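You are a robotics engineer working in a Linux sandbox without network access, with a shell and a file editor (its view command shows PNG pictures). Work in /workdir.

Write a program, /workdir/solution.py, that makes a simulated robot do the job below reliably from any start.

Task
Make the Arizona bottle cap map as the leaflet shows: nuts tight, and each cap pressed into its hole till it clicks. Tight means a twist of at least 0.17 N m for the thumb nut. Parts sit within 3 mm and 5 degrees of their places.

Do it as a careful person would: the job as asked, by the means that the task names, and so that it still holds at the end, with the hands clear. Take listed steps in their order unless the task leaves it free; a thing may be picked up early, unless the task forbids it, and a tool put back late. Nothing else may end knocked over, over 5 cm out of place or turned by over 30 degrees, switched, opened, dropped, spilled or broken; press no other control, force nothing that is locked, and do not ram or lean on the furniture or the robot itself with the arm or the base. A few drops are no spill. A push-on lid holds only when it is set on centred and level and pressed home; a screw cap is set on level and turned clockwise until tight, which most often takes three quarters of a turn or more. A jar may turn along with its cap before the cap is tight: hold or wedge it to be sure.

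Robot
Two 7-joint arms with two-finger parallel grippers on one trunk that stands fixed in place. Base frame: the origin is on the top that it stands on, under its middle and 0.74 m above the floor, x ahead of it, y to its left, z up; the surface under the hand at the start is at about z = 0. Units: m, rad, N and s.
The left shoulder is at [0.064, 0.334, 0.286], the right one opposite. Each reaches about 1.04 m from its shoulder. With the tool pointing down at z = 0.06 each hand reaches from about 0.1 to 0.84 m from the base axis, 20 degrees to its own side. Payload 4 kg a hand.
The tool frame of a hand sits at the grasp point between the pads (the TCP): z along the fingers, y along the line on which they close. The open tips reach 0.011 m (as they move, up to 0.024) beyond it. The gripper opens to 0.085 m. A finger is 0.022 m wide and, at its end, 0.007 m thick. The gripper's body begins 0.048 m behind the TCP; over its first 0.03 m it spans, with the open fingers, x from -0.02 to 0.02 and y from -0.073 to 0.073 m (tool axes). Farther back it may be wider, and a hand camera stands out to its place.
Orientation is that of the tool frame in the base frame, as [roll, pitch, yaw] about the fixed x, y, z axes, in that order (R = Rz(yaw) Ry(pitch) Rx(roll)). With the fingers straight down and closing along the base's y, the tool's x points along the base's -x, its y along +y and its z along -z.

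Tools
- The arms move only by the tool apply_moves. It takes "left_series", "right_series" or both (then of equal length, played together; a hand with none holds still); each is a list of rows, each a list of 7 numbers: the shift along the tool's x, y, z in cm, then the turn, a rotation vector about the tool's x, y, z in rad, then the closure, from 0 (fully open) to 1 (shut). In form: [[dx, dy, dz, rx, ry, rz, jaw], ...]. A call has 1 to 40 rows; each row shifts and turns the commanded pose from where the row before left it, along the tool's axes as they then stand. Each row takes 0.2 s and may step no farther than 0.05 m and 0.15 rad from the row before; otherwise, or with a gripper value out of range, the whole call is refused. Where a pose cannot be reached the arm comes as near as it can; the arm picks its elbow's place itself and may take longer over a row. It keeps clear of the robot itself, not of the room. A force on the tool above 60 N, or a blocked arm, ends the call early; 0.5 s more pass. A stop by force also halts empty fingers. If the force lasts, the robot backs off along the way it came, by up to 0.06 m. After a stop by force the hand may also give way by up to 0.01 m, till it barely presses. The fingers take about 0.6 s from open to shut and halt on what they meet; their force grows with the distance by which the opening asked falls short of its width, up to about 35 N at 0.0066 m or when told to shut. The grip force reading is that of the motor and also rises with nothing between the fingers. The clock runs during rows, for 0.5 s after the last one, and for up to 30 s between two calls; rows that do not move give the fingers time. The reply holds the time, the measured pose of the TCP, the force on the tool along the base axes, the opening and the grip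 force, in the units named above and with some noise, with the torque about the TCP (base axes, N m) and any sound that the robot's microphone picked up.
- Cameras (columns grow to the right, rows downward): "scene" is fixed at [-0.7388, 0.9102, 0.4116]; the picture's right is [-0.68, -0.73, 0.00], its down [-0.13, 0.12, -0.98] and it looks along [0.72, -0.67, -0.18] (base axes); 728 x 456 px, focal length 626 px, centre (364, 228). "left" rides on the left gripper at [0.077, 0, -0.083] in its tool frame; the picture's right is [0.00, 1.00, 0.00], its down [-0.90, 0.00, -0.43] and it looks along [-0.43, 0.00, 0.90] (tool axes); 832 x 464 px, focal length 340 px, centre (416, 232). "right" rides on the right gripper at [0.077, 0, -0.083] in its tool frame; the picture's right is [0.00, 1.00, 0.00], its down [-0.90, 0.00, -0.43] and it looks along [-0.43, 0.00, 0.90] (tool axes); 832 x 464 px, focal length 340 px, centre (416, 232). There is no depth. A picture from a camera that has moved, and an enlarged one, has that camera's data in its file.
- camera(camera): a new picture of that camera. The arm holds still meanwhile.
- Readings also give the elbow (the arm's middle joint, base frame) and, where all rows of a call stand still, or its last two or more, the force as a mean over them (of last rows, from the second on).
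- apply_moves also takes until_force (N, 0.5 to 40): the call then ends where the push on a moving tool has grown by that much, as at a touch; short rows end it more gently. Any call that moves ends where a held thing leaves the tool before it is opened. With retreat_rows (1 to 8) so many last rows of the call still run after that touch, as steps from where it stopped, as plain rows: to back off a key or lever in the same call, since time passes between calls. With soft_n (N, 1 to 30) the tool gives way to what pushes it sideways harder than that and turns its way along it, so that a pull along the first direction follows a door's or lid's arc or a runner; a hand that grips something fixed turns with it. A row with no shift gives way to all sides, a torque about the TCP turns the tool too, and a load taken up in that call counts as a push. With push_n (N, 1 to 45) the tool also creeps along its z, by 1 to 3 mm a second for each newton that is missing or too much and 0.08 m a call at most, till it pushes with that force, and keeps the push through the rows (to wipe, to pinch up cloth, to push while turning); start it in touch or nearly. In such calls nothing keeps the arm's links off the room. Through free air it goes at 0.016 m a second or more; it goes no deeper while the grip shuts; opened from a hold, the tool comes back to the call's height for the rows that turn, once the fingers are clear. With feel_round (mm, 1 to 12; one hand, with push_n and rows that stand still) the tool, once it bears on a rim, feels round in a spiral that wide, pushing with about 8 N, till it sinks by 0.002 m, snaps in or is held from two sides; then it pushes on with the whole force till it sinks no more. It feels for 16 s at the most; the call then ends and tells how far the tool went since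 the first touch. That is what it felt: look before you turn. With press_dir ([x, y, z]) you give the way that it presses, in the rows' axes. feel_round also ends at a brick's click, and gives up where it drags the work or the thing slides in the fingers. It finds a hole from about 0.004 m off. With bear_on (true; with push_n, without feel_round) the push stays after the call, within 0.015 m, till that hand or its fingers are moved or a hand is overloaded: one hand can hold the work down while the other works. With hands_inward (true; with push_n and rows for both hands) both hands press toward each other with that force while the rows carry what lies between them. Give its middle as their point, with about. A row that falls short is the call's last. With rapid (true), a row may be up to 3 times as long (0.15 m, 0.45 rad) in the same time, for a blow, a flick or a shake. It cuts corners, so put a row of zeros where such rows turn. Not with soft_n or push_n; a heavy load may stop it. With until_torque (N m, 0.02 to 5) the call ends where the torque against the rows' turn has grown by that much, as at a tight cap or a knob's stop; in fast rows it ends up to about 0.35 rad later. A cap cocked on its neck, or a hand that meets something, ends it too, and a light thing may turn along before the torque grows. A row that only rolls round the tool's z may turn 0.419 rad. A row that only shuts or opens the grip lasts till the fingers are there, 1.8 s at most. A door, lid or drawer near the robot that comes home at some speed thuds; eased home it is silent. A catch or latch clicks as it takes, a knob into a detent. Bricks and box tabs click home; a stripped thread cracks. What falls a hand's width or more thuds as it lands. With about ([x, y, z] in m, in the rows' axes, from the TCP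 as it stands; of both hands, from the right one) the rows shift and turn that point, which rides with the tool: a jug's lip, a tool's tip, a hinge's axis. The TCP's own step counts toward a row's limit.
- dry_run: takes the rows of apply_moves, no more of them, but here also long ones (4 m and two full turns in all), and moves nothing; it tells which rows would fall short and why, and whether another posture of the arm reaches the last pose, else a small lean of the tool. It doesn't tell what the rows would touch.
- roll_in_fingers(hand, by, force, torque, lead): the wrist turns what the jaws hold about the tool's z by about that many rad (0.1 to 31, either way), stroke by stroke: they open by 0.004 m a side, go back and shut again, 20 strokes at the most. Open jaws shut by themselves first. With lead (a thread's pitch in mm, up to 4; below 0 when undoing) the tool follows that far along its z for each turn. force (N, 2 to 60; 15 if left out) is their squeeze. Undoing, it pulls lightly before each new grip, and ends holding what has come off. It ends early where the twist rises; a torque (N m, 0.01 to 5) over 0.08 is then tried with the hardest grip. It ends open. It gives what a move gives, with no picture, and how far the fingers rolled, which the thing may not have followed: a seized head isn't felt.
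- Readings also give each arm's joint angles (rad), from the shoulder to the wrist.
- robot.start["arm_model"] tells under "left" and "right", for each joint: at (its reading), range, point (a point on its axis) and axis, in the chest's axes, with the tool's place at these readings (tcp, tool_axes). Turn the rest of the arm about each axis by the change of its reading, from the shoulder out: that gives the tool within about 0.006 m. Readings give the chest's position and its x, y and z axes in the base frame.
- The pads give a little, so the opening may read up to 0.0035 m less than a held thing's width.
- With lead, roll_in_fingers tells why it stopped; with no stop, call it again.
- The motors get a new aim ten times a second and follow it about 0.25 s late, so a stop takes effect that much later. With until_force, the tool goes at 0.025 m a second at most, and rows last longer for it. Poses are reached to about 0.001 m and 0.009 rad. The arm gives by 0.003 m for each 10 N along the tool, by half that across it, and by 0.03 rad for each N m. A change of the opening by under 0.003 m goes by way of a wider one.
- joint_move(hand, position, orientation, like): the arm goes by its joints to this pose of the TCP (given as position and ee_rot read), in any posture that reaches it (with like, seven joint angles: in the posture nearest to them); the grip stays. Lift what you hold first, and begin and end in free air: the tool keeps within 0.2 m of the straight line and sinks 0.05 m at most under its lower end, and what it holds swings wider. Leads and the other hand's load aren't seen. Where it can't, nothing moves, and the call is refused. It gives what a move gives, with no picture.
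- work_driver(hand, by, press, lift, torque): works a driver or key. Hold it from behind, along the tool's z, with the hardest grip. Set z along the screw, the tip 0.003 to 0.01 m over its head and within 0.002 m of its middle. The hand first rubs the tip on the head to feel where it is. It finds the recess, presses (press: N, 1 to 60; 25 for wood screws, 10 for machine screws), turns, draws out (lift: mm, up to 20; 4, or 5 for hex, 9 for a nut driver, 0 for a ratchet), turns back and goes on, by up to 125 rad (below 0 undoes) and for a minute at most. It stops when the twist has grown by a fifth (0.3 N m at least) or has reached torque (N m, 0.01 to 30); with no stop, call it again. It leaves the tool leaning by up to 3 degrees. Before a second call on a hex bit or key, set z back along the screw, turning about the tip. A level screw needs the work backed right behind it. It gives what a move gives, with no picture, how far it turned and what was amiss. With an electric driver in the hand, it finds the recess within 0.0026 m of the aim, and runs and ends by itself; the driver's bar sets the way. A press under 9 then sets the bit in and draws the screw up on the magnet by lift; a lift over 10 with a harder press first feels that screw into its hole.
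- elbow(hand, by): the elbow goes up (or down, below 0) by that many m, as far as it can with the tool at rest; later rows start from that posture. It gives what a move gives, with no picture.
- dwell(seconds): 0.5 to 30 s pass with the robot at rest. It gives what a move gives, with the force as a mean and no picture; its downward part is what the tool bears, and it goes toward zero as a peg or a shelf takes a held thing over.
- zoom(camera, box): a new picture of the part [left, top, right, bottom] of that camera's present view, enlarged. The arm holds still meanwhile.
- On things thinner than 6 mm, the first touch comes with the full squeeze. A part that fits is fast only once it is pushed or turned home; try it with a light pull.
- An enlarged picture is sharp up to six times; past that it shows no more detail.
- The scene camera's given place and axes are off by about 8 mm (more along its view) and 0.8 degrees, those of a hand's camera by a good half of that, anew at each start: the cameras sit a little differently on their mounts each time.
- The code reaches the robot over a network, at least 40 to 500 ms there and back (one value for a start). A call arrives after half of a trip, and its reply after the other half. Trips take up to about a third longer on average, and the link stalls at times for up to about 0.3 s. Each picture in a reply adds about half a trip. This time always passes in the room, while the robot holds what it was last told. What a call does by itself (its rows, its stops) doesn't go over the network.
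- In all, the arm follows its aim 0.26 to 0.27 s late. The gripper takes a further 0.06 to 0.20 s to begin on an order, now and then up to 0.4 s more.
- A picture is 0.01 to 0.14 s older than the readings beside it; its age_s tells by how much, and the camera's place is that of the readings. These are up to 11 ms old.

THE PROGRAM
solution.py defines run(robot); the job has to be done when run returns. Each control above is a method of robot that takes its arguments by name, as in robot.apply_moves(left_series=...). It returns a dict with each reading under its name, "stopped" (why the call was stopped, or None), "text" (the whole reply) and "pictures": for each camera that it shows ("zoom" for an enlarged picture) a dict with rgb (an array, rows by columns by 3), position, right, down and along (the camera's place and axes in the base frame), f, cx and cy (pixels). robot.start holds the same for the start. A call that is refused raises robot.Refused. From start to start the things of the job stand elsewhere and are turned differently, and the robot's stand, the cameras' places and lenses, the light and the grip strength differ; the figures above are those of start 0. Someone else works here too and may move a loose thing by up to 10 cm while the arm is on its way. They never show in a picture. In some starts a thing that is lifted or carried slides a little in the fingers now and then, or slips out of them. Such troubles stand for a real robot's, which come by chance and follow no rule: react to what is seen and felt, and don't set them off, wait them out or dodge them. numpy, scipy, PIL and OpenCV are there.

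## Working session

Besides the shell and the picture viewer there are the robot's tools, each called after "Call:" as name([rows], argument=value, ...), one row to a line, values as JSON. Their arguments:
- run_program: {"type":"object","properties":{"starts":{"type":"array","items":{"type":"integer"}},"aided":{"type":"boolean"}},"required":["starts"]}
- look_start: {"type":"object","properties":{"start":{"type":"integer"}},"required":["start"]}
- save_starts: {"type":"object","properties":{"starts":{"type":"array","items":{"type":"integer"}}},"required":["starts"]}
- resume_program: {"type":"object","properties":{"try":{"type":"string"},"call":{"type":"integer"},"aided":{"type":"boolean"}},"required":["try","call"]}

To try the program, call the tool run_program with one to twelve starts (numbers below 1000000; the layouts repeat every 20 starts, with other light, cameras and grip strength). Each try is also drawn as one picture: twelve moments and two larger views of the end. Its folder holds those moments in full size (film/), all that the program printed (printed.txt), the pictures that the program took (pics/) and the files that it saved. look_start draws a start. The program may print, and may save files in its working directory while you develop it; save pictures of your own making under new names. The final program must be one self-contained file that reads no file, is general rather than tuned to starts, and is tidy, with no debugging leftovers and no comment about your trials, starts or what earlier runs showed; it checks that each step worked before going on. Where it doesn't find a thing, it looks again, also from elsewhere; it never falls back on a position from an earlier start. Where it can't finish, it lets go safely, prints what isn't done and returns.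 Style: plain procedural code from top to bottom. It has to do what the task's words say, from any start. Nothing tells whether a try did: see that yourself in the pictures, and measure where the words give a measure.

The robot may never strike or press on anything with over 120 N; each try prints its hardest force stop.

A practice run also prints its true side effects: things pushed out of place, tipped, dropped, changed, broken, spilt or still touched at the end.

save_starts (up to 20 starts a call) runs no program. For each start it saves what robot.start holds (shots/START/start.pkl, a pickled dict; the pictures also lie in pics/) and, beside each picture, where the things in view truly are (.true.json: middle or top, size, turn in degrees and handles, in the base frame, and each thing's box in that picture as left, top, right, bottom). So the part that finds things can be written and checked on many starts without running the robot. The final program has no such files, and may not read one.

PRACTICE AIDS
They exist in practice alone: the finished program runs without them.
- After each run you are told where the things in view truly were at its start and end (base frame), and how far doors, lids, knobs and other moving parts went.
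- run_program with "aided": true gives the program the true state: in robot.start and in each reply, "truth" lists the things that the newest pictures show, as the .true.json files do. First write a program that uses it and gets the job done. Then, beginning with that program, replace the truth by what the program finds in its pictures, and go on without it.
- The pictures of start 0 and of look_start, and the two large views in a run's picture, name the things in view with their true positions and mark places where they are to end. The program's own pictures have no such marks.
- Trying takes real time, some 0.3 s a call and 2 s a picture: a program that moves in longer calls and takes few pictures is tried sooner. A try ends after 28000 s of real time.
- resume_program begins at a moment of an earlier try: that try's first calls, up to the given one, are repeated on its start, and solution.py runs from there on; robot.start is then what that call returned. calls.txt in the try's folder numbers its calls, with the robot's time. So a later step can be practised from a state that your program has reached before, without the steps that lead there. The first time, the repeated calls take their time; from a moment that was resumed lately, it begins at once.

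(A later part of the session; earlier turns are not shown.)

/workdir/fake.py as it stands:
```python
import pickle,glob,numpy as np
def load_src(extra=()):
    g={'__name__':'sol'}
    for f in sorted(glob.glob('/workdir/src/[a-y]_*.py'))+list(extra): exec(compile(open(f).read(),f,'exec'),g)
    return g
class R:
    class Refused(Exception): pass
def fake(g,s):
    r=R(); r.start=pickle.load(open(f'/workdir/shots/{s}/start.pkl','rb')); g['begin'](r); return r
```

```bash
cd /workdir && cat src/d_cam.py src/h_parts.py src/i_boards.py
```

```text
# ---------------------------------------------------------------- cameras

def mounted(picture, mount):
    """The camera of a picture, corrected by how it truly sits on its mount."""
    given = Rotation.from_matrix(np.array([picture["right"], picture["down"], picture["along"]]).T).as_matrix()
    return {"at": np.array(picture["position"]) + given @ mount[:3],
            "axes": given @ Rotation.from_rotvec(mount[3:]).as_matrix(),
            "f": picture["f"], "centre": np.array([picture["cx"], picture["cy"]])}


def tool_of(picture):
    """The pose of the tool when its camera took a picture."""
    tool = np.array([picture["right"], picture["down"], picture["along"]]).T @ LENS_AXES
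    return np.array(picture["position"]) - tool @ LENS, tool


def as_view(hand, picture, opening):
    view = mounted(picture, world["mount"][hand])
    view.update(hand=hand, picture=picture, opening=opening, rgb=picture["rgb"].astype(np.float32))
    return view


def project(view, points):
    local = (np.asarray(points) - view["at"]) @ view["axes"]
    return local[..., :2] / np.maximum(local[..., 2:], 1e-3) * view["f"] + view["centre"]


def on_level(view, pixels, z):
    """Where the rays through pixels meet the level plane at z."""
    flat = (np.asarray(pixels, float) - view["centre"]) / view["f"]
    rays = np.concatenate([flat, np.ones_like(flat[..., :1])], -1) @ view["axes"].T
    return view["at"] + rays * (z - view["at"][2]) / rays[..., 2:]


def present_view(hand):
    """The hand's camera as it stands now, without taking a picture."""
    tcp, tool = pose_of(hand)
    right, down, along = LENS_AXES @ tool.T
    picture = dict(world["robot"].start["pictures"][hand], position=tcp + tool @ LENS, right=right, down=down, along=along)
    return as_view(hand, picture, reading(hand, "gripper_width"))


def in_tool_frame(view):
    tcp, tool = pose_of(view["hand"])
    return dict(view, at=(view["at"] - tcp) @ tool, axes=tool.T @ view["axes"], free=unblocked(view))


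def snap(hand, target=None, width=0.06):
    """A picture of the hand's camera; with a target, enlarged to show that width around it."""
    if target is None:
        picture = world["robot"].camera(camera=hand)["pictures"][hand]
    else:
        view = present_view(hand)
        size = np.array(view["rgb"].shape[1::-1], float)
        half = size / 2 * np.clip(width * view["f"] / ((target - view["at"]) @ view["axes"][:, 2]) / size[1], 0.17, 1)
        middle = np.clip(project(view, target), half, size - half)
        box = [*(middle - half).tolist(), *(middle + half).tolist()]
        picture = world["robot"].zoom(camera=hand, box=box)["pictures"]["zoom"]
    return as_view(hand, picture, reading(hand, "gripper_width"))


def look_from(hand, lens, sides, leans=(LENS_TILT,)):
    """Take the camera to a place, with the first side and lean that the arm can take there."""
    side, lean = (v.ravel() for v in np.meshgrid(sides, leans))
    tools = tool_axes(side, lean)
    joints, awkward = postures(hand, np.asarray(lens) - tools @ LENS, tools, 0.0)
    fits = np.isfinite(awkward) & (clearance(hand, joints, reading(hand, "gripper_width"), REST[other_hand(hand)]) > 0.015)
    if not fits.any():
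        raise Trouble(f"the {hand} camera cannot get to {np.round(lens, 2)}")
    travel(hand, joints[fits.argmax()])


def hidden(lens, points):
    """Whether the room or the robot's stand lies between a lens and points."""
    blocked = False
    for t in np.linspace(0, 0.85, 12) ** 1.5:
        way = points + t * (lens - points)
        gaps = [from_room(way)] + [from_post(way, base, 0.05, 0.36) for base in world["bases"].values()]
        blocked = blocked | (np.minimum.reduce(gaps) < 0.004)
    return blocked


def plan_look(hand, target, distance, sides=SIDES, leans=(0.0, 0.22, LENS_TILT, 0.8)):
    """The cheapest posture in which the camera faces a target, and its cost."""
    side, lean, scale = (v.ravel() for v in np.meshgrid(sides, leans, (1, 1.3)))
    tool = tool_axes(side, lean)
    lens = target - (distance * scale)[:, None] * (tool @ LENS_AXES[2])
    tcp, opening = lens - tool @ LENS, reading(hand, "gripper_width")
    joints, cost = postures(hand, tcp, tool, 0.0)
    gaps = np.minimum(clearance(hand, joints, opening, REST[other_hand(hand)]), finger_clearance(tcp, tool, finger_balls(opening)))
    cost += 0.15 * np.abs(joints - joints_of(hand)).max(1) + 2 * (scale - 1) + 30 * np.maximum(0, 0.03 - gaps)
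    cost[(gaps < 0.012) | hidden(lens, target + 0.01 * UP)] = np.inf
    return joints[cost.argmin()], cost.min()


def can_look(target, distance, **choices):
    return any(np.isfinite(plan_look(hand, target, distance, **choices)[1]) for hand in HANDS)


def look_at(target, distance, hands=HANDS, **choices):
    """Bring a camera to face a target, and tell whose it is."""
    plans = {hand: plan_look(hand, target, distance, **choices) for hand in hands}
    hand = min(hands, key=lambda name: plans[name][1] + 0.5 * (not at_rest(other_hand(name))))
    if np.isinf(plans[hand][1]):
        raise Trouble(f"no camera can be brought to look at {np.round(target, 2)}")
    make_room(hand)
    travel(hand, plans[hand][0])
    return hand


def watcher(target):
    """The hand whose camera already has a good sight of a place, if any."""
    for hand in HANDS:
        view = present_view(hand)
        way = view["at"] - target
        if (np.linalg.norm(way) < 0.36 and unit(way)[2] > 0.8 and not hidden(view["at"], target + 0.01 * UP)
                and in_sight(view, target + 0.025 * heading(SIDES)).all()):
            return hand
    return None


def close_up(target, width=0.08):
    return snap(watcher(target) or look_at(target, 0.26), target, width)


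def overview():
    """Pictures of the whole work area."""
    views = []
    for hand, lens, side in OVERVIEW:
        make_room(hand)
        look_from(hand, lens + world["random"].uniform(-0.012, 0.012, 3), np.radians(side + np.array([0, 20, -20, 45, -45])))
        if world["asked opening"][hand] < FULL_OPEN:
            set_jaws(hand, FULL_OPEN)
        views.append(snap(hand))
    return views

# ---------------------------------------------------------------- loose parts

def support(points):
    """The height of what lies under points."""
    height = np.zeros(np.shape(points)[:-1])
    for pose, half, top in world["blocks"].values():
        inside = (np.abs(turned(points[..., :2] - pose[:2], -pose[2])) < half).all(-1)
        height = np.where(inside, np.maximum(height, top), height)
    for at, radius, top in world["posts"]["pegs"]:
        height = np.where(np.linalg.norm(points[..., :2] - at[:2], axis=-1) < radius, top, height)
    return height


def is_taken(points, margin):
    """Whether points lie at a part that is already known."""
    known = [part["centre"] for part in world["loose"]] + [at for at, _, _ in world["posts"]["map"]]
    return np.any([np.linalg.norm(points[..., :2] - at[:2], axis=-1) < margin for at in known], axis=0)


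def odd_spots(views, low, high, cell=0.002):
    """A grid over the surfaces, and how much the colour at each point stands out from its surroundings."""
    grid = level_grid(low, high, cell, 0)
    grid[..., 2] = cv2.GaussianBlur(support(grid), (0, 0), 3) + 0.009
    total, count = 0, 0
    for view in views:
        logs = np.log(sample(view, grid) + 15)
        tones = np.dstack([logs[..., 1] - logs[..., 0], 0.6 * (logs[..., 1] - logs[..., 2]), 0.25 * logs[..., 1] - 1.1])
        usual = cv2.medianBlur(np.clip(128 + 160 * tones, 0, 255).astype(np.uint8), 25)
        odd = np.minimum(np.linalg.norm(tones - (usual - 127.5) / 160, axis=-1), 0.25)
        seen = cv2.resize(np.float32(~hidden(view["at"], grid[::4, ::4])), odd.shape[::-1]) * sample(view, grid, unblocked(view))
        seen = cv2.erode(seen, np.ones((7, 7)))
        total = total + seen * cv2.GaussianBlur(cv2.morphologyEx(cv2.GaussianBlur(odd, (0, 0), 1), cv2.MORPH_OPEN, np.ones((5, 5))), (0, 0), 2)
        count = count + seen
    return grid, total / np.maximum(count, 1)


def half_height(kind, axis):
    """How far a part reaches below its centre."""
    radius, z = np.array(PROFILES[kind]).T / 1000
    return (radius * np.hypot(*axis[:2]) - z * axis[2]).max()


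def resting_axes(kind):
    """The ways in which a part can lie: upright, upside down, propped on an edge or on its side."""
    tilts = {"spacer": ((0.55, 6), (1.57, 16)), "nut": ((0.55, 6), (1.57, 16), (2.6, 6)), "cap": ((0.4, 6), (2.75, 6))}
    leaning = [np.cos(tilt) * UP + np.sin(tilt) * out for tilt, count in tilts[kind]
               for out in heading(np.arange(count) * 2 * np.pi / count)]
    return [UP, *([-UP] * (kind != "spacer")), *leaning]


def best_place(view, field, pixels, allowed, kind, axis, near):
    """The allowed pixel at which the outline of a part best lies on the edges of a shrunken picture."""
    scale = field.shape[1] / view["rgb"].shape[1]
    turn = with_axis(axis)
    points, tangents = part_outline(kind)((view["at"] - near) @ turn)
    points, origin = near + points @ turn.T, project(view, near)
    along = unit(project(view, points + 0.0005 * unit(tangents) @ turn.T) - project(view, points))
    score = match(field, (project(view, points) - origin)[:, ::-1] * scale, along * [1, -1])
    score[~allowed] = -1
    return pixels.reshape(-1, 2)[score.argmax()], score.max()


def fit_part(views, kind, centre, axis):
    """Fit a part that rests on something, and rate the fit."""
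    level = abs(axis[2]) > 0.99
    slack = np.array([0.01, 0.01, *([1e-5, 1e-4, 1e-4, 1e-4] if level else [0.0003, 0.1, 0.1, 0.1])])
    centre, turn, score = fit_outline(views, part_outline(kind), centre, with_axis(axis), slack, (0.003, 0.0015, 0.0008))
    return {"kind": kind, "centre": centre, "axis": axis if level else turn[:, 2], "score": score - (0 if level else 0.08)}


def find_part(view, kind, near, spread):
    """The best fit of a kind of part within spread of a point in a picture."""
    scale = min(1, (near - view["at"]) @ view["axes"][:, 2] / view["f"] / 0.0006)
    image, free = (cv2.resize(v, None, fx=scale, fy=scale, interpolation=cv2.INTER_AREA) for v in (view["rgb"], unblocked(view)))
    field = edge_field(image, 1.0, 0.03) * cv2.erode(free, np.ones((3, 3)))
    pixels = (np.dstack(np.mgrid[:field.shape[0], :field.shape[1]][::-1]) + 0.5) / scale
    places = on_level(view, pixels, near[2])
    allowed = (np.linalg.norm(places - near, axis=-1) < spread) & ~is_taken(places, 0.01)
    guesses = [(axis, *best_place(view, field, pixels, allowed, kind, axis, near)) for axis in resting_axes(kind)]
    guesses = guesses[:1] + sorted(guesses[1:], key=lambda guess: -guess[2])[:4]
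    fits = []
    for axis, pixel, _ in guesses:
        around = on_level(view, pixel, near[2]) + 0.008 * np.vstack([heading(SIDES), 0 * UP])
        for floor in np.unique(support(around)):
            fits.append(fit_part([view], kind, on_level(view, pixel, floor + half_height(kind, axis)), axis))
    return max(fits, key=lambda fit: fit["score"])


def kind_of(name):
    return name if name in SIZE else "cap"


def tone_of(view, part):
    """How yellow and how red a part looks, going by its more colourful half, since glare washes colours out."""
    radii = np.sqrt(np.linspace(0.05, 0.85 if part["kind"] == "cap" else 0.65, 10)) * SIZE[part["kind"]][0]
    colours = sample(view, part["centre"] + radii[:, None, None] * (heading(SIDES) @ view["axes"].T)).reshape(-1, 3)
    dull = colours.min(1) < 200
    logs = np.log((colours[dull] if dull.mean() > 0.12 else colours) + 15)
    tones = np.column_stack([logs[:, 1] - logs[:, 2], logs[:, 0] - logs[:, 1]])
    return np.median(tones[np.argsort(np.linalg.norm(tones, axis=1))[len(tones) // 2:]], axis=0)


def name_by_tone(kind, tone):
    """The part of a kind that has such a tone, or None. A spacer mirrors what is around it, and only must not be gaudy."""
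    if kind == "spacer":
        return kind if np.linalg.norm(tone) < 0.62 else None
    misses = {name: from_segment(tone, 0.35 * np.array(usual), 2 * np.array(usual)) / (1 + np.linalg.norm(usual) / 2)
              for name, usual in TONES.items() if kind_of(name) == kind}
    name = min(misses, key=misses.get)
    return name if misses[name] < 0.25 else None


def is_empty_hole(view, part):
    """Whether what looks like a cap is only a hole of the cutout: it lies at one and lacks the printed ring."""
    pose, _, top = world["blocks"]["cutout"]
    if part["kind"] != "cap" or np.linalg.norm(placed(pose, HOLES, top) - part["centre"], axis=1).min() > 0.012:
        return False
    ring = joined([raised(circle(0, radius, 32), SIZE["cap"][1] / 2) for radius in RING_EDGES])
    return fit_outline([view], lambda _: ring, part["centre"], with_axis(part["axis"]), np.full(6, 5e-4), (0.001,))[2] < 0.4


def thread_down(view, nut, former):
    """The axis of a nut, pointing away from its threaded end. Where no end shows, as it was thought to be before."""
    toward = unit(view["at"] - nut["centre"])
    shown = nut["axis"] * np.sign(nut["axis"] @ toward)
    if shown @ toward < 0.3:
        return shown if shown @ former > 0 else -shown
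    _, _, score = fit_outline([view], lambda _: raised(circle(0, 0.0032, 32), 0), nut["centre"] + SIZE["nut"][1] / 2 * shown,
                              with_axis(shown), np.array([5e-4, 5e-4, 5e-4, 1e-4, 1e-4, 1e-4]), (0.0012,))
    return -shown if score > 0.35 else shown


def is_same(part, other):
    """Whether two sightings of a part agree on where and how it lies."""
    aligned = part["axis"] @ other["axis"]
    return np.linalg.norm(part["centre"] - other["centre"]) < 0.004 and (abs(aligned) if part["kind"] == "spacer" else aligned) > 0.97


def identify(view, near, spread, names, former=None):
    """The part, of those named, that a picture shows within spread of a point, or None. former is its last sighting."""
    found = []
    for kind in sorted({kind_of(name) for name in names}):
        part = find_part(view, kind, near, spread)
        if kind == "nut":
            part["axis"] = thread_down(view, part, former["axis"] if former else UP)
        part["name"] = former["name"] if former and is_same(part, former) else name_by_tone(kind, tone_of(view, part))
        if part["name"] in names and part["score"] > 0.27 and not is_taken(part["centre"], 0.008) and not is_empty_hole(view, part):
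            found.append(part)
    return max(found, key=lambda part: part["score"] - SURE_SCORE[part["kind"]], default=None)


# ---------------------------------------------------------------- the tray, the plaque and the cutout

def joined(outlines):
    return tuple(np.vstack(pieces) for pieces in zip(*outlines))


def raised(outline, z):
    """Points and tangents in space of a flat outline."""
    points, normals = outline
    return np.column_stack([points, np.full(len(points), z)]), np.column_stack([turned(normals, np.pi / 2), np.zeros(len(points))])


def about_z(yaw):
    return Rotation.from_rotvec(yaw * UP).as_matrix()


def flat_pose(centre, turn):
    return np.array([*centre[:2], np.arctan2(turn[1, 0], turn[0, 0])])


def bare_stud(eye, place):
    """The outline of what shows of a stud, with its top as the origin."""
    covered = MAP_TOP if CUTOUT in world["fitted"] else PLAQUE_TOP + SIZE["spacer"][1] * (("spacer", place) in world["fitted"])
    return round_outline(eye, ((3, 1000 * (covered - STUD_TOP)), (3, -0.9), (2.1, 0)), 32)


def studs_outline(eye):
    tops = np.column_stack([STUDS, np.zeros(3)])
    outlines = [bare_stud(eye - top, place) for place, top in enumerate(tops)]
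    return joined([(points + top, tangents) for (points, tangents), top in zip(outlines, tops)])


def plaque_outline(_):
    return raised(polygon(rectangle(PLAQUE_HALF) - MAP_ON_PLAQUE, 0.005), 0)


def cutout_outline(_):
    rims = [raised(circle(hole, radius, 24), z) for place, hole in enumerate(HOLES)
            for radius, z in HOLE_RIMS if (HOLE_COLOURS[place], place) not in world["fitted"] or z == 0]
    return joined([raised(polygon(OUTLINE, 0.005), 0), *rims])


def fit_board(views, outline, pose, z, reaches=(0.006, 0.003, 0.0015, 0.0008)):
    """The pose (x, y, yaw) of a level board whose top is at z, and the score of the fit."""
    centre, turn, score = fit_outline(views, outline, np.append(pose[:2], z), about_z(pose[2]),
                                      np.array([0.01, 0.01, 1e-6, 1e-6, 1e-6, 0.1]), reaches)
    return flat_pose(centre, turn), score


def seat_of(name, place):
    """Where the centre of a fitted part belongs."""
    kind = kind_of(name)
    return placed(world["map"], (HOLES if kind == "cap" else STUDS)[place], SEAT_HEIGHT[kind])


def set_map(pose):
    """Put the plaque, with all that is fitted to it, at a pose."""
    world["map"] = pose
    world["blocks"]["plaque"] = (np.append(placed(pose, -MAP_ON_PLAQUE), pose[2]), PLAQUE_HALF, PLAQUE_TOP)
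    world["posts"]["map"] = [(stud, 0.003, STUD_TOP) for stud in placed(pose, STUDS)]
    for name, place in world["fitted"]:
        if name == "cutout":
            world["blocks"]["cutout"] = (pose, CUTOUT_HALF, MAP_TOP)
        else:
            seat, (radius, height) = seat_of(name, place), SIZE[kind_of(name)]
            world["posts"]["map"].append((seat, radius, seat[2] + height / 2))


def set_cutout(centre, turn):
    """Put the loose cutout, which may lie aslant, at a pose."""
    world["cutout"] = (centre, turn)
    world["blocks"]["cutout"] = (flat_pose(centre, turn), CUTOUT_HALF, centre[2] + np.abs(turn[2, :2]) @ CUTOUT_HALF)


def search_cutout(views, z):
    outline = joined([polygon(OUTLINE, 0.003), *(circle(hole, HOLE_RIMS[1][0], 16) for hole in HOLES)])
    return search_outline(views, outline, z - 0.002, *AREA, np.radians(np.arange(-180, 180, 2)))


def search_map(views):
    """The rough pose of the map: by the cutout once that is on, else by the plaque and its lettering."""
    if CUTOUT in world["fitted"]:
        return search_cutout(views, MAP_TOP)[0]
    pose, _ = search_outline(views, polygon(rectangle(PLAQUE_HALF), 0.003), PLAQUE_TOP, *AREA, np.radians(np.arange(-180, 0, 1.5)))
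    letters = level_grid(*LETTERING, 0.002, 0)[..., :2]
    contrasts = []
    for sign in (1, -1):
        points = placed(pose, sign * letters, PLAQUE_TOP)
        seen = [np.log(sample(view, points) + 15)[..., 1].std() for view in views if in_sight(view, points).all()]
        contrasts.append(np.median(seen) if seen else 0.15)
    pose[2] += np.pi * np.argmax(contrasts)
    return np.append(placed(pose, MAP_ON_PLAQUE), pose[2])


def measure_map():
    """Fit the map's pose from close by, and tell whether the fit is sound."""
    pose = world["map"]
    view = snap(look_at(np.append(pose[:2], PLAQUE_TOP), 0.27))
    if CUTOUT in world["fitted"]:
        pose, score = fit_board([view], cutout_outline, pose, MAP_TOP)
    else:
        pose, _ = fit_board([view], plaque_outline, pose, PLAQUE_TOP)
        views = [close_up(stud, 0.05) for stud in placed(pose, STUDS, STUD_TOP - 0.01)]
        pose, score = fit_board(views, studs_outline, pose, STUD_TOP, (0.003, 0.0015, 0.0008, 0.0005))
    if score > 0.25:
        set_map(pose)
    return score > 0.25


def locate_map():
    if not measure_map():
        set_map(search_map(overview()))
        if not measure_map():
            raise Trouble("the plaque cannot be made out")


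def fit_cutout(view, centre, turn, reaches=(0.008, 0.004, 0.002, 0.001)):
    return fit_outline([view], cutout_outline, centre, turn, np.array([0.01, 0.01, 0.01, 0.1, 0.1, 0.1]), reaches)


def locate_cutout():
    """Find the loose cutout where it was last seen, or else anywhere."""
    for _ in range(3):
        centre, turn = world["cutout"]
        view = snap(look_at(centre, 0.3))
        fits = [fit_cutout(view, centre, turn)]
        if fits[0][2] < 0.35:
            for z in (0.008, 0.025, 0.04, 0.055):
                pose, _ = search_cutout([view], z)
                fits.append(fit_cutout(view, np.append(pose[:2], z), about_z(pose[2]), (0.012, 0.008, 0.004, 0.002, 0.001)))
        centre, turn, score = max(fits, key=lambda fit: fit[2])
        if score > 0.35:
            return set_cutout(centre, turn)
        views = overview()
        pose, _, z = max(((*search_cutout(views, z), z) for z in (0.008, 0.025, 0.044)), key=lambda found: found[1])
        set_cutout(np.append(pose[:2], z), about_z(pose[2]))
    raise Missing("the cutout is nowhere to be seen")
```

View /workdir/start0/pics/000_scene.png

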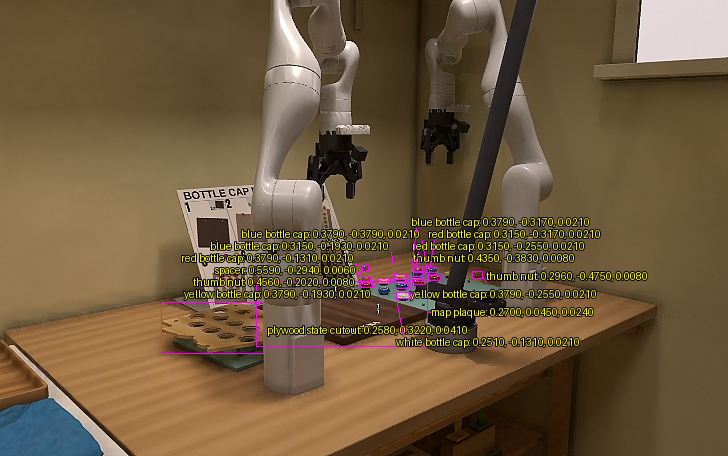

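```bash
cd /workdir; cat ed.py; ls; ls tries 2>/dev/null | tail -20
```

```text
def sub(f,a,b,n=1):
    p='/workdir/'+(f if f.startswith('dev') else 'src/'+f);s=open(p).read(); assert s.count(a)>=1,(f,a); assert n==0 or s.count(a)==1,('many',f,a); open(p,'w').write(s.replace(a,b))
def fn(f,name,new):
    import re
    p='/workdir/src/'+f;s=open(p).read();m=re.search(r'^def %s\(.*?(?=^def |\Z)'%name,s,re.S|re.M);assert m,name
    open(p,'w').write(s[:m.start()]+(new.strip('\n')+'\n\n\n' if new.strip() else '')+s[m.end():])
__pycache__
an12.py
an13.py
cal1.py
cal2.py
data.py
dev.py
dev2.py
e1.py
e10.py
e11.py
e12.py
e12a.py
e13.py
e13a.py
e14.py
e15.py
e2.py
e3.py
e4.py
e5.py
e6.py
e7.py
e8.py
e8lib.py
e9.py
ed.py
fake.py
idchk.py
lg.sh
lib0.py
lv.sh
m1.py
m2.py
m3.py
m4.py
mk.sh
mont.py
mounts.pkl
o1.txt
o2.txt
old
pics
pv.py
runs
scenes.pkl
sh.py
shots
solution.py
src
st5.py
start0
summ.py
t1.py
t10.py
t11.py
t12.py
t13.py
t14.py
t15.py
t16.py
t17.py
t18.py
t19.py
t2.py
t20.py
t21.py
t22.py
t23.py
t24.py
t3.py
t4.py
t5.py
t6.py
t7.py
t8.py
t9.py
und.py
v
vis0.py
x5L.npy
```

```bash
cd /workdir && cat lv.sh; grep -n "PRINT" runs/031_start12/log.txt | cut -c1-170 | head -30; grep -n "PRINT" runs/031_start0/log.txt | cut -c1-170 | head; grep -n "PRINT" runs/031_start5/log.txt | cut -c1-170 | head -8; grep "PRINT" runs/031_start17/log.txt | cut -c1-400 | head -2
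```

```text
#!/bin/bash
# lv.sh dir from to : log lines by call number, without the roll strokes
awk -v a=${2:-0} -v b=${3:-99999} '$1>=a && $1<=b' /workdir/runs/$1/log.txt | grep -v '\. \.   ! .* g [0-9]\+\.[0-9]  $' | sed 's/  */ /g; s/\[ /[/g; s/ \]/]/g; s/ \. \./ ../; s/\b0\.\([0-9]\)/.\1/g' | cut -c1-${W:-190}
265: 646 1142.2 PRINT yellow 1: the cap does not lie in its hole
284: 688 1198.0 PRINT yellow 1: the cap does not go home in its hole
301: 717 1230.2 PRINT yellow 1: the cap does not lie in its hole
647:1292 2076.2 PRINT yellow 1: no yellow part could be picked up
752:1515 2344.9 PRINT yellow 1: no yellow part could be picked up
77: 207  392.4 PRINT nut 1: the nut does not go onto its stud
220: 531  975.4 PRINT red 6: the cap does not lie in its hole
228: 539  981.7 PRINT red 6: the cap does not lie in its hole
236: 546  987.3 PRINT red 6: the cap does not lie in its hole
244: 553  993.0 PRINT red 6: the cap does not lie in its hole
391: 996 1580.5 PRINT The map is finished.
120: 288  588.0 PRINT nut 1: the nut is not screwed down
171: 380  821.1 PRINT nut 1: the nut is not screwed down
222: 475 1051.7 PRINT nut 1: the nut is not screwed down
273: 570 1290.3 PRINT nut 1: the nut is not screwed down
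324: 661 1530.8 PRINT nut 1: the nut is not screwed down
375: 752 1756.6 PRINT nut 1: the nut is not screwed down
426: 847 1997.6 PRINT nut 1: the nut is not screwed down
477: 942 2232.3 PRINT nut 1: the nut is not screwed down
 100  209.4 PRINT spacer 1: joint_move was refused: it found no way there; nothing moved
 176  297.3 PRINT spacer 1: joint_move was refused: it found no way there; nothing moved
```

```bash
cd /workdir && ./lv.sh 031_start12 622 660; awk '$1>=636 && $1<=646' runs/031_start12/moves.txt | cut -c1-150; ./lv.sh 031_start0 515 560
```

```text
 622 1115.1 . = identify V622 [.4291 -.2431 .0211] .0220 [yellow] yellow([.4291 -.2431 .0211] .00) -> yellow([.429 -.2428 .0212] .56) 
 631 1123.6 . ! l z .0388 F [-.4, -.5, -.1] Mz .0 w .0314 g 12.5 
 633 1127.6 . = pick yellow([.429 -.2428 .0212] .56) plan(left .14 lean 0 side -15 tcp [.429 -.2428 .0384]) -> True 
 633 1127.6 . = plan_put [.4179 .0035 .039] -> plan(left .06 lean 0 side 45 tcp [.4177 .0034 .0636]) 
 635 1130.8 . = fit_board [V635] [.3204 .0016 -1.6848] .0380 -> [[.3207 .0011 -1.6826],.5293] 
 637 1132.0 . = refit_held -> None held(yellow [-.0002 .0001 .018] ax [-.012 .016 -1.])
 643 1140.1 . = lower [.4181 .0033 .039] .0180 2 .3000 -> .0045 
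 646 1142.2 . = seen_on_seat V646 yellow 0 -> None 
 646 1142.2 PRINT yellow 1: the cap does not lie in its hole
 646 1142.2 > back_off [.4181 .0033 .039]
 647 1143.5 > locate_map
 649 1144.9 . = fit_board [V649] [.3207 .0011 -1.6826] .0380 -> [[.3199 .0008 -1.6818],.5414] 
 649 1144.9 > fit_cap yellow 0
 650 1144.9 . = seen_on_seat V650 yellow 0 -> None 
 650 1144.9 . > inspect [[.4181 .0033 .044]] .0450
 651 1144.9 .. = identify V651 [.4181 .0033 .044] .0450 [yellow] -> yellow([.4065 -.0076 .0411] .36) 
 651 1144.9 . = best_grip yellow [.4173 .003 .039] .0000 -> plan(right .40 lean 0 side -30 tcp [.4291 -.305 .0384]) 
 655 1154.7 . = identify V655 [.4291 -.305 .0211] .0220 [yellow] yellow([.4291 -.305 .0211] .00) -> yellow([.4291 -.3051 .0212] .53) 
636 1132.0 a l 2 p [0.4177, 0.003, 0.0744] F [0.4, -0.7, -0.4] M [-0.01, -0.02, 0.0] w 0.0314 g 12.6 j [0.74, 0.69, 0.01, 1.69, -0.01, 0.76, -1.51]  
638 1133.1 a l 1 p [0.4189, 0.0027, 0.0756] F [0.8, 0.5, 0.0] M [0.01, 0.01, -0.02] w 0.0314 g 12.3 j [0.74, 0.69, 0.01, 1.68, -0.01, 0.77, -1.51]  
639 1133.9 a l 1 p [0.4178, 0.0039, 0.0746] F [-1.0, -0.4, -1.0] M [0.0, 0.01, -0.01] w 0.0314 g 12.6 j [0.74, 0.69, 0.01, 1.69, -0.01, 0.76, -1.51]  
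640 1134.7 a l 1 p [0.4179, 0.0027, 0.0748] F [-0.4, 0.3, 0.0] M [-0.01, 0.0, -0.02] w 0.0314 g 12.3 j [0.75, 0.69, 0.01, 1.69, -0.01, 0.77, -1.51]  
641 1135.5 a l 1 p [0.418, 0.0039, 0.0757] F [0.2, 1.1, 0.6] M [-0.04, -0.01, 0.01] w 0.0314 g 12.4 j [0.74, 0.68, 0.01, 1.69, -0.01, 0.77, -1.51]  
642 1136.4 a l 1 p [0.419, 0.0036, 0.0743] F [1.2, -0.5, -0.1] M [-0.01, 0.0, -0.03] w 0.0314 g 12.2 j [0.74, 0.69, 0.01, 1.69, -0.01, 0.77, -1.51]  
643 1140.1 a l 21 p [0.4192, 0.0039, 0.0615] F [0.5, -0.1, 1.4] M [0.0, 0.0, 0.0] w 0.0314 g 12.6 j [0.74, 0.71, 0.02, 1.7, -0.02, 0.73, -1.51] stoppe
644 1141.2 a l 1 p [0.4192, 0.0039, 0.0614] F [0.0, -1.1, -0.2] M [-0.04, 0.01, -0.01] w 0.0383 g 0.0 j [0.74, 0.71, 0.02, 1.7, -0.02, 0.73, -1.51]  
645 1142.2 a l 2 p [0.4187, 0.0033, 0.0973] F [-0.4, 0.6, 0.2] M [0.03, 0.0, 0.01] w 0.0383 g 0.0 j [0.75, 0.65, 0.02, 1.67, -0.02, 0.82, -1.52]  
 518 957.2 . ! l z .0386 F [-.1, .1, .4] Mz .03 w .0301 g 9.8 
 520 961.3 . = pick red([.2512 -.2555 .0212] .42) plan(left .29 lean 0 side 180 tcp [.2512 -.2555 .0384]) -> True 
 520 961.3 . = plan_put [.2833 .084 .039] -> plan(left .12 lean 0 side -105 tcp [.2833 .0838 .0636]) 
 522 964.9 . = fit_board [V522] [.2762 .0436 -1.5255] .0380 -> [[.2763 .0437 -1.5224],.5730] 
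 526 968.2 . = refit_held -> None held(red [-.0011 -.0001 .017] ax [-.001 .058 -.998])
 528 973.1 . = lower [.2833 .0841 .039] .0180 2 .3000 -> .0056 
 531 975.4 . = seen_on_seat V531 red 5 -> None 
 531 975.4 PRINT red 6: the cap does not lie in its hole
 531 975.4 > back_off [.2833 .0841 .039]
 532 977.0 > locate_map
 534 978.5 . = fit_board [V534] [.2763 .0437 -1.5224] .0380 -> [[.2763 .0438 -1.5221],.6020] 
 534 978.5 > fit_cap red 5
 535 978.5 . = seen_on_seat V535 red 5 -> cap([.282 .0845 .039] .38) 
 538 981.7 . = fit_board [V538] [.2763 .0438 -1.5221] .0380 -> [[.2764 .0434 -1.523],.5713] 
 539 981.7 . = seen_on_seat V539 red 5 -> None 
 539 981.7 PRINT red 6: the cap does not lie in its hole
 539 981.7 > back_off [.2834 .0838 .039]
 539 981.7 > locate_map
 541 984.1 . = fit_board [V541] [.2764 .0434 -1.523] .0380 -> [[.2763 .0436 -1.5217],.5980] 
 541 984.1 > fit_cap red 5
 542 984.1 . = seen_on_seat V542 red 5 -> cap([.2824 .0844 .039] .38) 
 545 987.3 . = fit_board [V545] [.2763 .0436 -1.5217] .0380 -> [[.2764 .0437 -1.5224],.5745] 
 546 987.3 . = seen_on_seat V546 red 5 -> None 
 546 987.3 PRINT red 6: the cap does not lie in its hole
 546 987.3 > back_off [.2834 .0841 .039]
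 546 987.3 > locate_map
 548 989.7 . = fit_board [V548] [.2764 .0437 -1.5224] .0380 -> [[.2763 .0437 -1.5225],.6141] 
 548 989.7 > fit_cap red 5
 549 989.7 . = seen_on_seat V549 red 5 -> cap([.2819 .0845 .039] .38) 
 552 993.0 . = fit_board [V552] [.2763 .0437 -1.5225] .0380 -> [[.2763 .0436 -1.5222],.5947] 
 553 993.0 . = seen_on_seat V553 red 5 -> None 
 553 993.0 PRINT red 6: the cap does not lie in its hole
 553 993.0 > back_off [.2833 .084 .039]
 553 993.0 > locate_map
 555 995.3 . = fit_board [V555] [.2763 .0436 -1.5222] .0380 -> [[.2763 .0437 -1.5224],.6080] 
 555 995.3 > fit_cap red 5
 556 995.3 . = seen_on_seat V556 red 5 -> cap([.282 .0845 .039] .38) 
 559 998.5 . = fit_board [V559] [.2763 .0437 -1.5224] .0380 -> [[.2762 .0436 -1.523],.5968] 
 560 998.5 . = seen_on_seat V560 red 5 -> cap([.282 .0841 .039] .30) 
```

```bash
cd /workdir && cat t23.py; cat data.py; cat src/e_fit.py
```

```text
from data import *
g=load_src();W=g['world'];UP=g['UP'];ims=[]
for d,n,name,k in [('031_start12',613,'red',2),('031_start12',646,'yellow',0),('031_start12',650,'yellow',0),('031_start12',675,'yellow',0),('031_start0',531,'red',5),('031_start0',535,'red',5)]:
    v=at(g,d,n);seat=g['seat_of'](name,k);p=g['fit_part']([v],'cap',seat,UP)
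    ring=g['joined']([g['raised'](g['circle'](0,r,32),.00315) for r in g['RING_EDGES']])
    rs=g['fit_outline']([v],lambda _:ring,p['centre'],np.eye(3),np.full(6,5e-4),(0.001,))[2]
    T=[(t['centre'],t.get('tilt')) for t in g['TRUTH'] if 'cap' in t['name'] and np.linalg.norm(np.array(t['centre'])-seat)<.02]
    print(d,n,seat,p['centre'],round(p['score'],2),'ring',round(rs,2),T)
    ims.append(cv2.resize(draw(g,v,g['part_outline']('cap'),p['centre'],np.eye(3)),None,fx=.6,fy=.6,interpolation=cv2.INTER_AREA))
save('a.png',grid(ims,3))
from fake import *
import json,cv2
np.set_printoptions(precision=4,suppress=True,linewidth=170)
def rdir(s): return f'/workdir/runs/{"010" if s<10 else "011"}_start{s}'
def views(g,s,d=None,pat='sv*.pkl'):
    return [g['as_view'](**pickle.load(open(f,'rb'))) for f in sorted(glob.glob((d or rdir(s))+'/'+pat))]
def truth(s):
    seen={}
    for f in glob.glob(f'/workdir/shots/{s}/pics/*.true.json'):
        for t in json.load(open(f))['things']: seen[(t['name'],tuple(t['centre']))]=t
    T=list(seen.values())
    extra={0:[(0.052,-0.069,0.006),(0.065,-0.139,0.006)],16:[(0.215,-0.274,0.006)]}.get(s,[])
    return T+[dict(name='spacer',centre=list(c),yaw=0,tilt=0) for c in extra]
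def save(name,im): cv2.imwrite('/workdir/v/'+name,np.clip(im,0,255).astype(np.uint8)[...,::-1] if im.ndim==3 else np.clip(im,0,255).astype(np.uint8))
def grid(ims,cols):
    H=max(i.shape[0] for i in ims);W=max(i.shape[1] for i in ims)
    ims=[np.pad(i if i.ndim==3 else np.dstack([i]*3),((0,H-i.shape[0]+2),(0,W-i.shape[1]+2),(0,0))) for i in ims]
    while len(ims)%cols: ims.append(np.zeros_like(ims[0]))
    return np.vstack([np.hstack(ims[i:i+cols]) for i in range(0,len(ims),cols)])
def ortho(g,v,x0,x1,y0,y1,res,z):
    X,Y=np.meshgrid(np.arange(x1,x0,-res),np.arange(y1,y0,-res),indexing='ij')
    uv=(g['project'](v,np.stack([X,Y,np.full_like(X,z)],-1))-0.5).astype(np.float32)
    return cv2.remap(v['rgb'],uv[...,0],uv[...,1],cv2.INTER_LINEAR)
def ready(g,s):
    fake(g,s); g['world']['mount'].update(pickle.load(open('/workdir/mounts.pkl','rb'))[s]); return views(g,s)
def scene(g,s):
    fake(g,s); g['world'].update(pickle.load(open('/workdir/scenes.pkl','rb'))[s]); return views(g,s)
def run_world(g,d):
    s=int(d.split('start')[-1]); fake(g,s); g['world'].update(pickle.load(open(d+'/W.pk','rb'))); return s
def V1(g,d,n): return g['as_view'](**pickle.load(open(f'{d}/{n}.pkl','rb')))
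def draw(g,v,outline,c,R,im=None,col=(0,255,0)):
    im=np.ascontiguousarray(v['rgb'].clip(0,255).astype(np.uint8)) if im is None else im
    P,_=outline((v['at']-c)@R)
    for u in g['project'](v,c+P@R.T)-0.5: cv2.circle(im,tuple(int(x) for x in np.round(np.clip(u,-9999,9999)*16)),16,col,-1,cv2.LINE_AA,4)
    return im
_M={}
def meta(d):
    if d not in _M:
        f=open(f'/workdir/runs/{d}/meta.pk','rb');_M[d]={}
        while True:
            try: m=pickle.load(f);_M[d][m[0]]=m
            except EOFError: break
    return _M[d]
def pic(d,n):
    fs=sorted((f for f in glob.glob(f'/workdir/runs/{d}/pics/*.png') if '/000_' not in f),key=lambda f:int(f.split('/')[-1].split('_')[0]))
    assert len(fs)==len(meta(d)),(len(fs),len(meta(d)))
    return cv2.imread(fs[sorted(meta(d)).index(n)])[...,::-1].copy()
def at(g,d,n):
    """restore the world as it was at picture n; returns the view"""
    _,h,p,st,tr=meta(d)[n];fake(g,int(d.split('start')[-1])%20);import copy;g['world'].update(copy.deepcopy(st));g['TRUTH']=tr
    return g['as_view'](h,dict(p,rgb=pic(d,n)),st['reply'][h+'_gripper_width'])
# ---------------------------------------------------------------- fitting outlines

def blurred(view, sigma):
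    """The picture in log colours, blurred by about sigma pixels."""
    level = int(np.clip(round(2 * np.log2(sigma)), -1, 6))
    if level not in view:
        view[level] = cv2.GaussianBlur(np.log(view["rgb"] + 15), (0, 0), 2 ** (level / 2))
    return view[level]


def edges_near(view, points, tangents, reach):
    """For outline points: their normals across the line of sight, the way to the edge nearby, and its clearness."""
    rays = points - view["at"]
    pixel = np.median(rays @ view["axes"][:, 2]) / view["f"]
    step = max(reach / 6, 0.6 * pixel)
    normals = unit(np.cross(tangents, rays))
    beside = unit(np.cross(rays, normals))
    ticks = np.arange(-8, 9)
    line = points[:, None] + step * ticks[:, None] * normals[:, None]
    image = blurred(view, 0.8 * step / pixel)
    left, middle, right = (sample(view, line + side * step * beside[:, None], image) for side in (-1, 0, 1))
    across = np.linalg.norm(np.gradient(left + middle + right, axis=1), axis=-1) / 3
    clear = across ** 2 / (across ** 2 + 2 * ((right - left) ** 2).sum(-1) + 0.012 ** 2)
    crest = (across[:, 1:-1] > across[:, :-2]) & (across[:, 1:-1] >= across[:, 2:])
    merit = crest * (clear * across ** 0.3 * np.exp(-(ticks / 6) ** 2))[:, 1:-1]
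    rows, best = np.arange(len(points)), merit.argmax(1) + 1
    before, here, after = (across[rows, best + i] for i in (-1, 0, 1))
    ways = step * (ticks[best] + np.clip((after - before) / (4 * here - 2 * after - 2 * before + 1e-9), -0.5, 0.5))
    return normals, ways, clear[rows, best] * crest.any(1), step


def fit_outline(views, outline, centre, turn, slack, reaches):
    """Move a thing till its outline lies on edges. slack is how freely it shifts and turns; gives the pose and a score."""
    moved, score = np.zeros(6), 0.0
    for reach in np.repeat(reaches, 2):
        slopes, ways, clears, steps = [], [], [], []
        for view in views:
            points, tangents = outline((view["at"] - centre) @ turn)
            points, tangents = centre + points @ turn.T, tangents @ turn.T
            seen = in_sight(view, points)
            if seen.sum() > 8:
                normals, way, clear, step = edges_near(view, points[seen], tangents[seen], reach)
                slopes.append(np.hstack([normals, np.cross(points[seen] - centre, normals)]) * slack / step)
                ways.append(way / step)
                clears.append(clear)
        if not ways:
            return centre, turn, 0.0
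        slopes, ways, clears = np.vstack(slopes), np.concatenate(ways), np.concatenate(clears)
        change = np.zeros(6)
        for spread in (5, 3, 2, 1.5):
            weights = clears / (1 + ((ways - slopes @ change) / spread) ** 2) ** 2 / 8
            change = np.linalg.solve((slopes.T * weights) @ slopes + np.eye(6), (slopes.T * weights) @ ways - moved)
        moved += change
        centre, turn = centre + (change * slack)[:3], Rotation.from_rotvec((change * slack)[3:]).as_matrix() @ turn
        score = (clears * np.exp(-((ways - slopes @ change) / 2) ** 2)).sum() / (len(ways) + 6)
    return centre, turn, score


def round_outline(eye, profile, count=48):
    """Points and tangents of what an eye sees of a round thing with a profile of (radius, z) in mm."""
    radius, z = np.array([(0, profile[0][1]), *profile, (0, profile[-1][1])]).T / 1000
    out = heading(np.arange(count) * 2 * np.pi / count)
    circles = radius[:, None, None] * out + z[:, None, None] * UP
    normals = np.diff(z)[:, None, None] * out - np.diff(radius)[:, None, None] * UP
    facing = ((eye - circles[1:]) * normals).sum(-1) > 0
    on_end = np.isin(z[1:-1], z[[0, -1]])[:, None] & (abs(eye[2]) > 0.2 * np.linalg.norm(eye))
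    drawn = (facing[1:] != facing[:-1]) | (facing[1:] & on_end)
    points, tangents = [circles[1:-1][drawn]], [np.cross(UP, circles[1:-1][drawn])]
    i = np.diff(z).argmax()
    widening, length, aside = radius[i + 1] - radius[i], z[i + 1] - z[i], max(np.hypot(*eye[:2]), 1e-9)
    cosine = (radius[i] + (eye[2] - z[i]) * widening / length) / aside
    if abs(cosine) < 0.9:
        along = np.linspace(0, 1, int(count * length / (6 * radius[i]) * aside / np.linalg.norm(eye)) + 2)[1:-1, None]
        for out in heading(np.arctan2(eye[1], eye[0]) + np.array([-1, 1]) * np.arccos(cosine)):
            rise = widening * out + length * UP
            points.append(radius[i] * out + z[i] * UP + along * rise)
            tangents.append(np.tile(rise, (len(along), 1)))
    return np.vstack(points), np.vstack(tangents)


def part_outline(kind):
    return lambda eye: round_outline(eye, PROFILES[kind])


def with_axis(axis):
    """A turn that takes z to an axis."""
    return Rotation.align_vectors([axis], [UP])[0].as_matrix()
```

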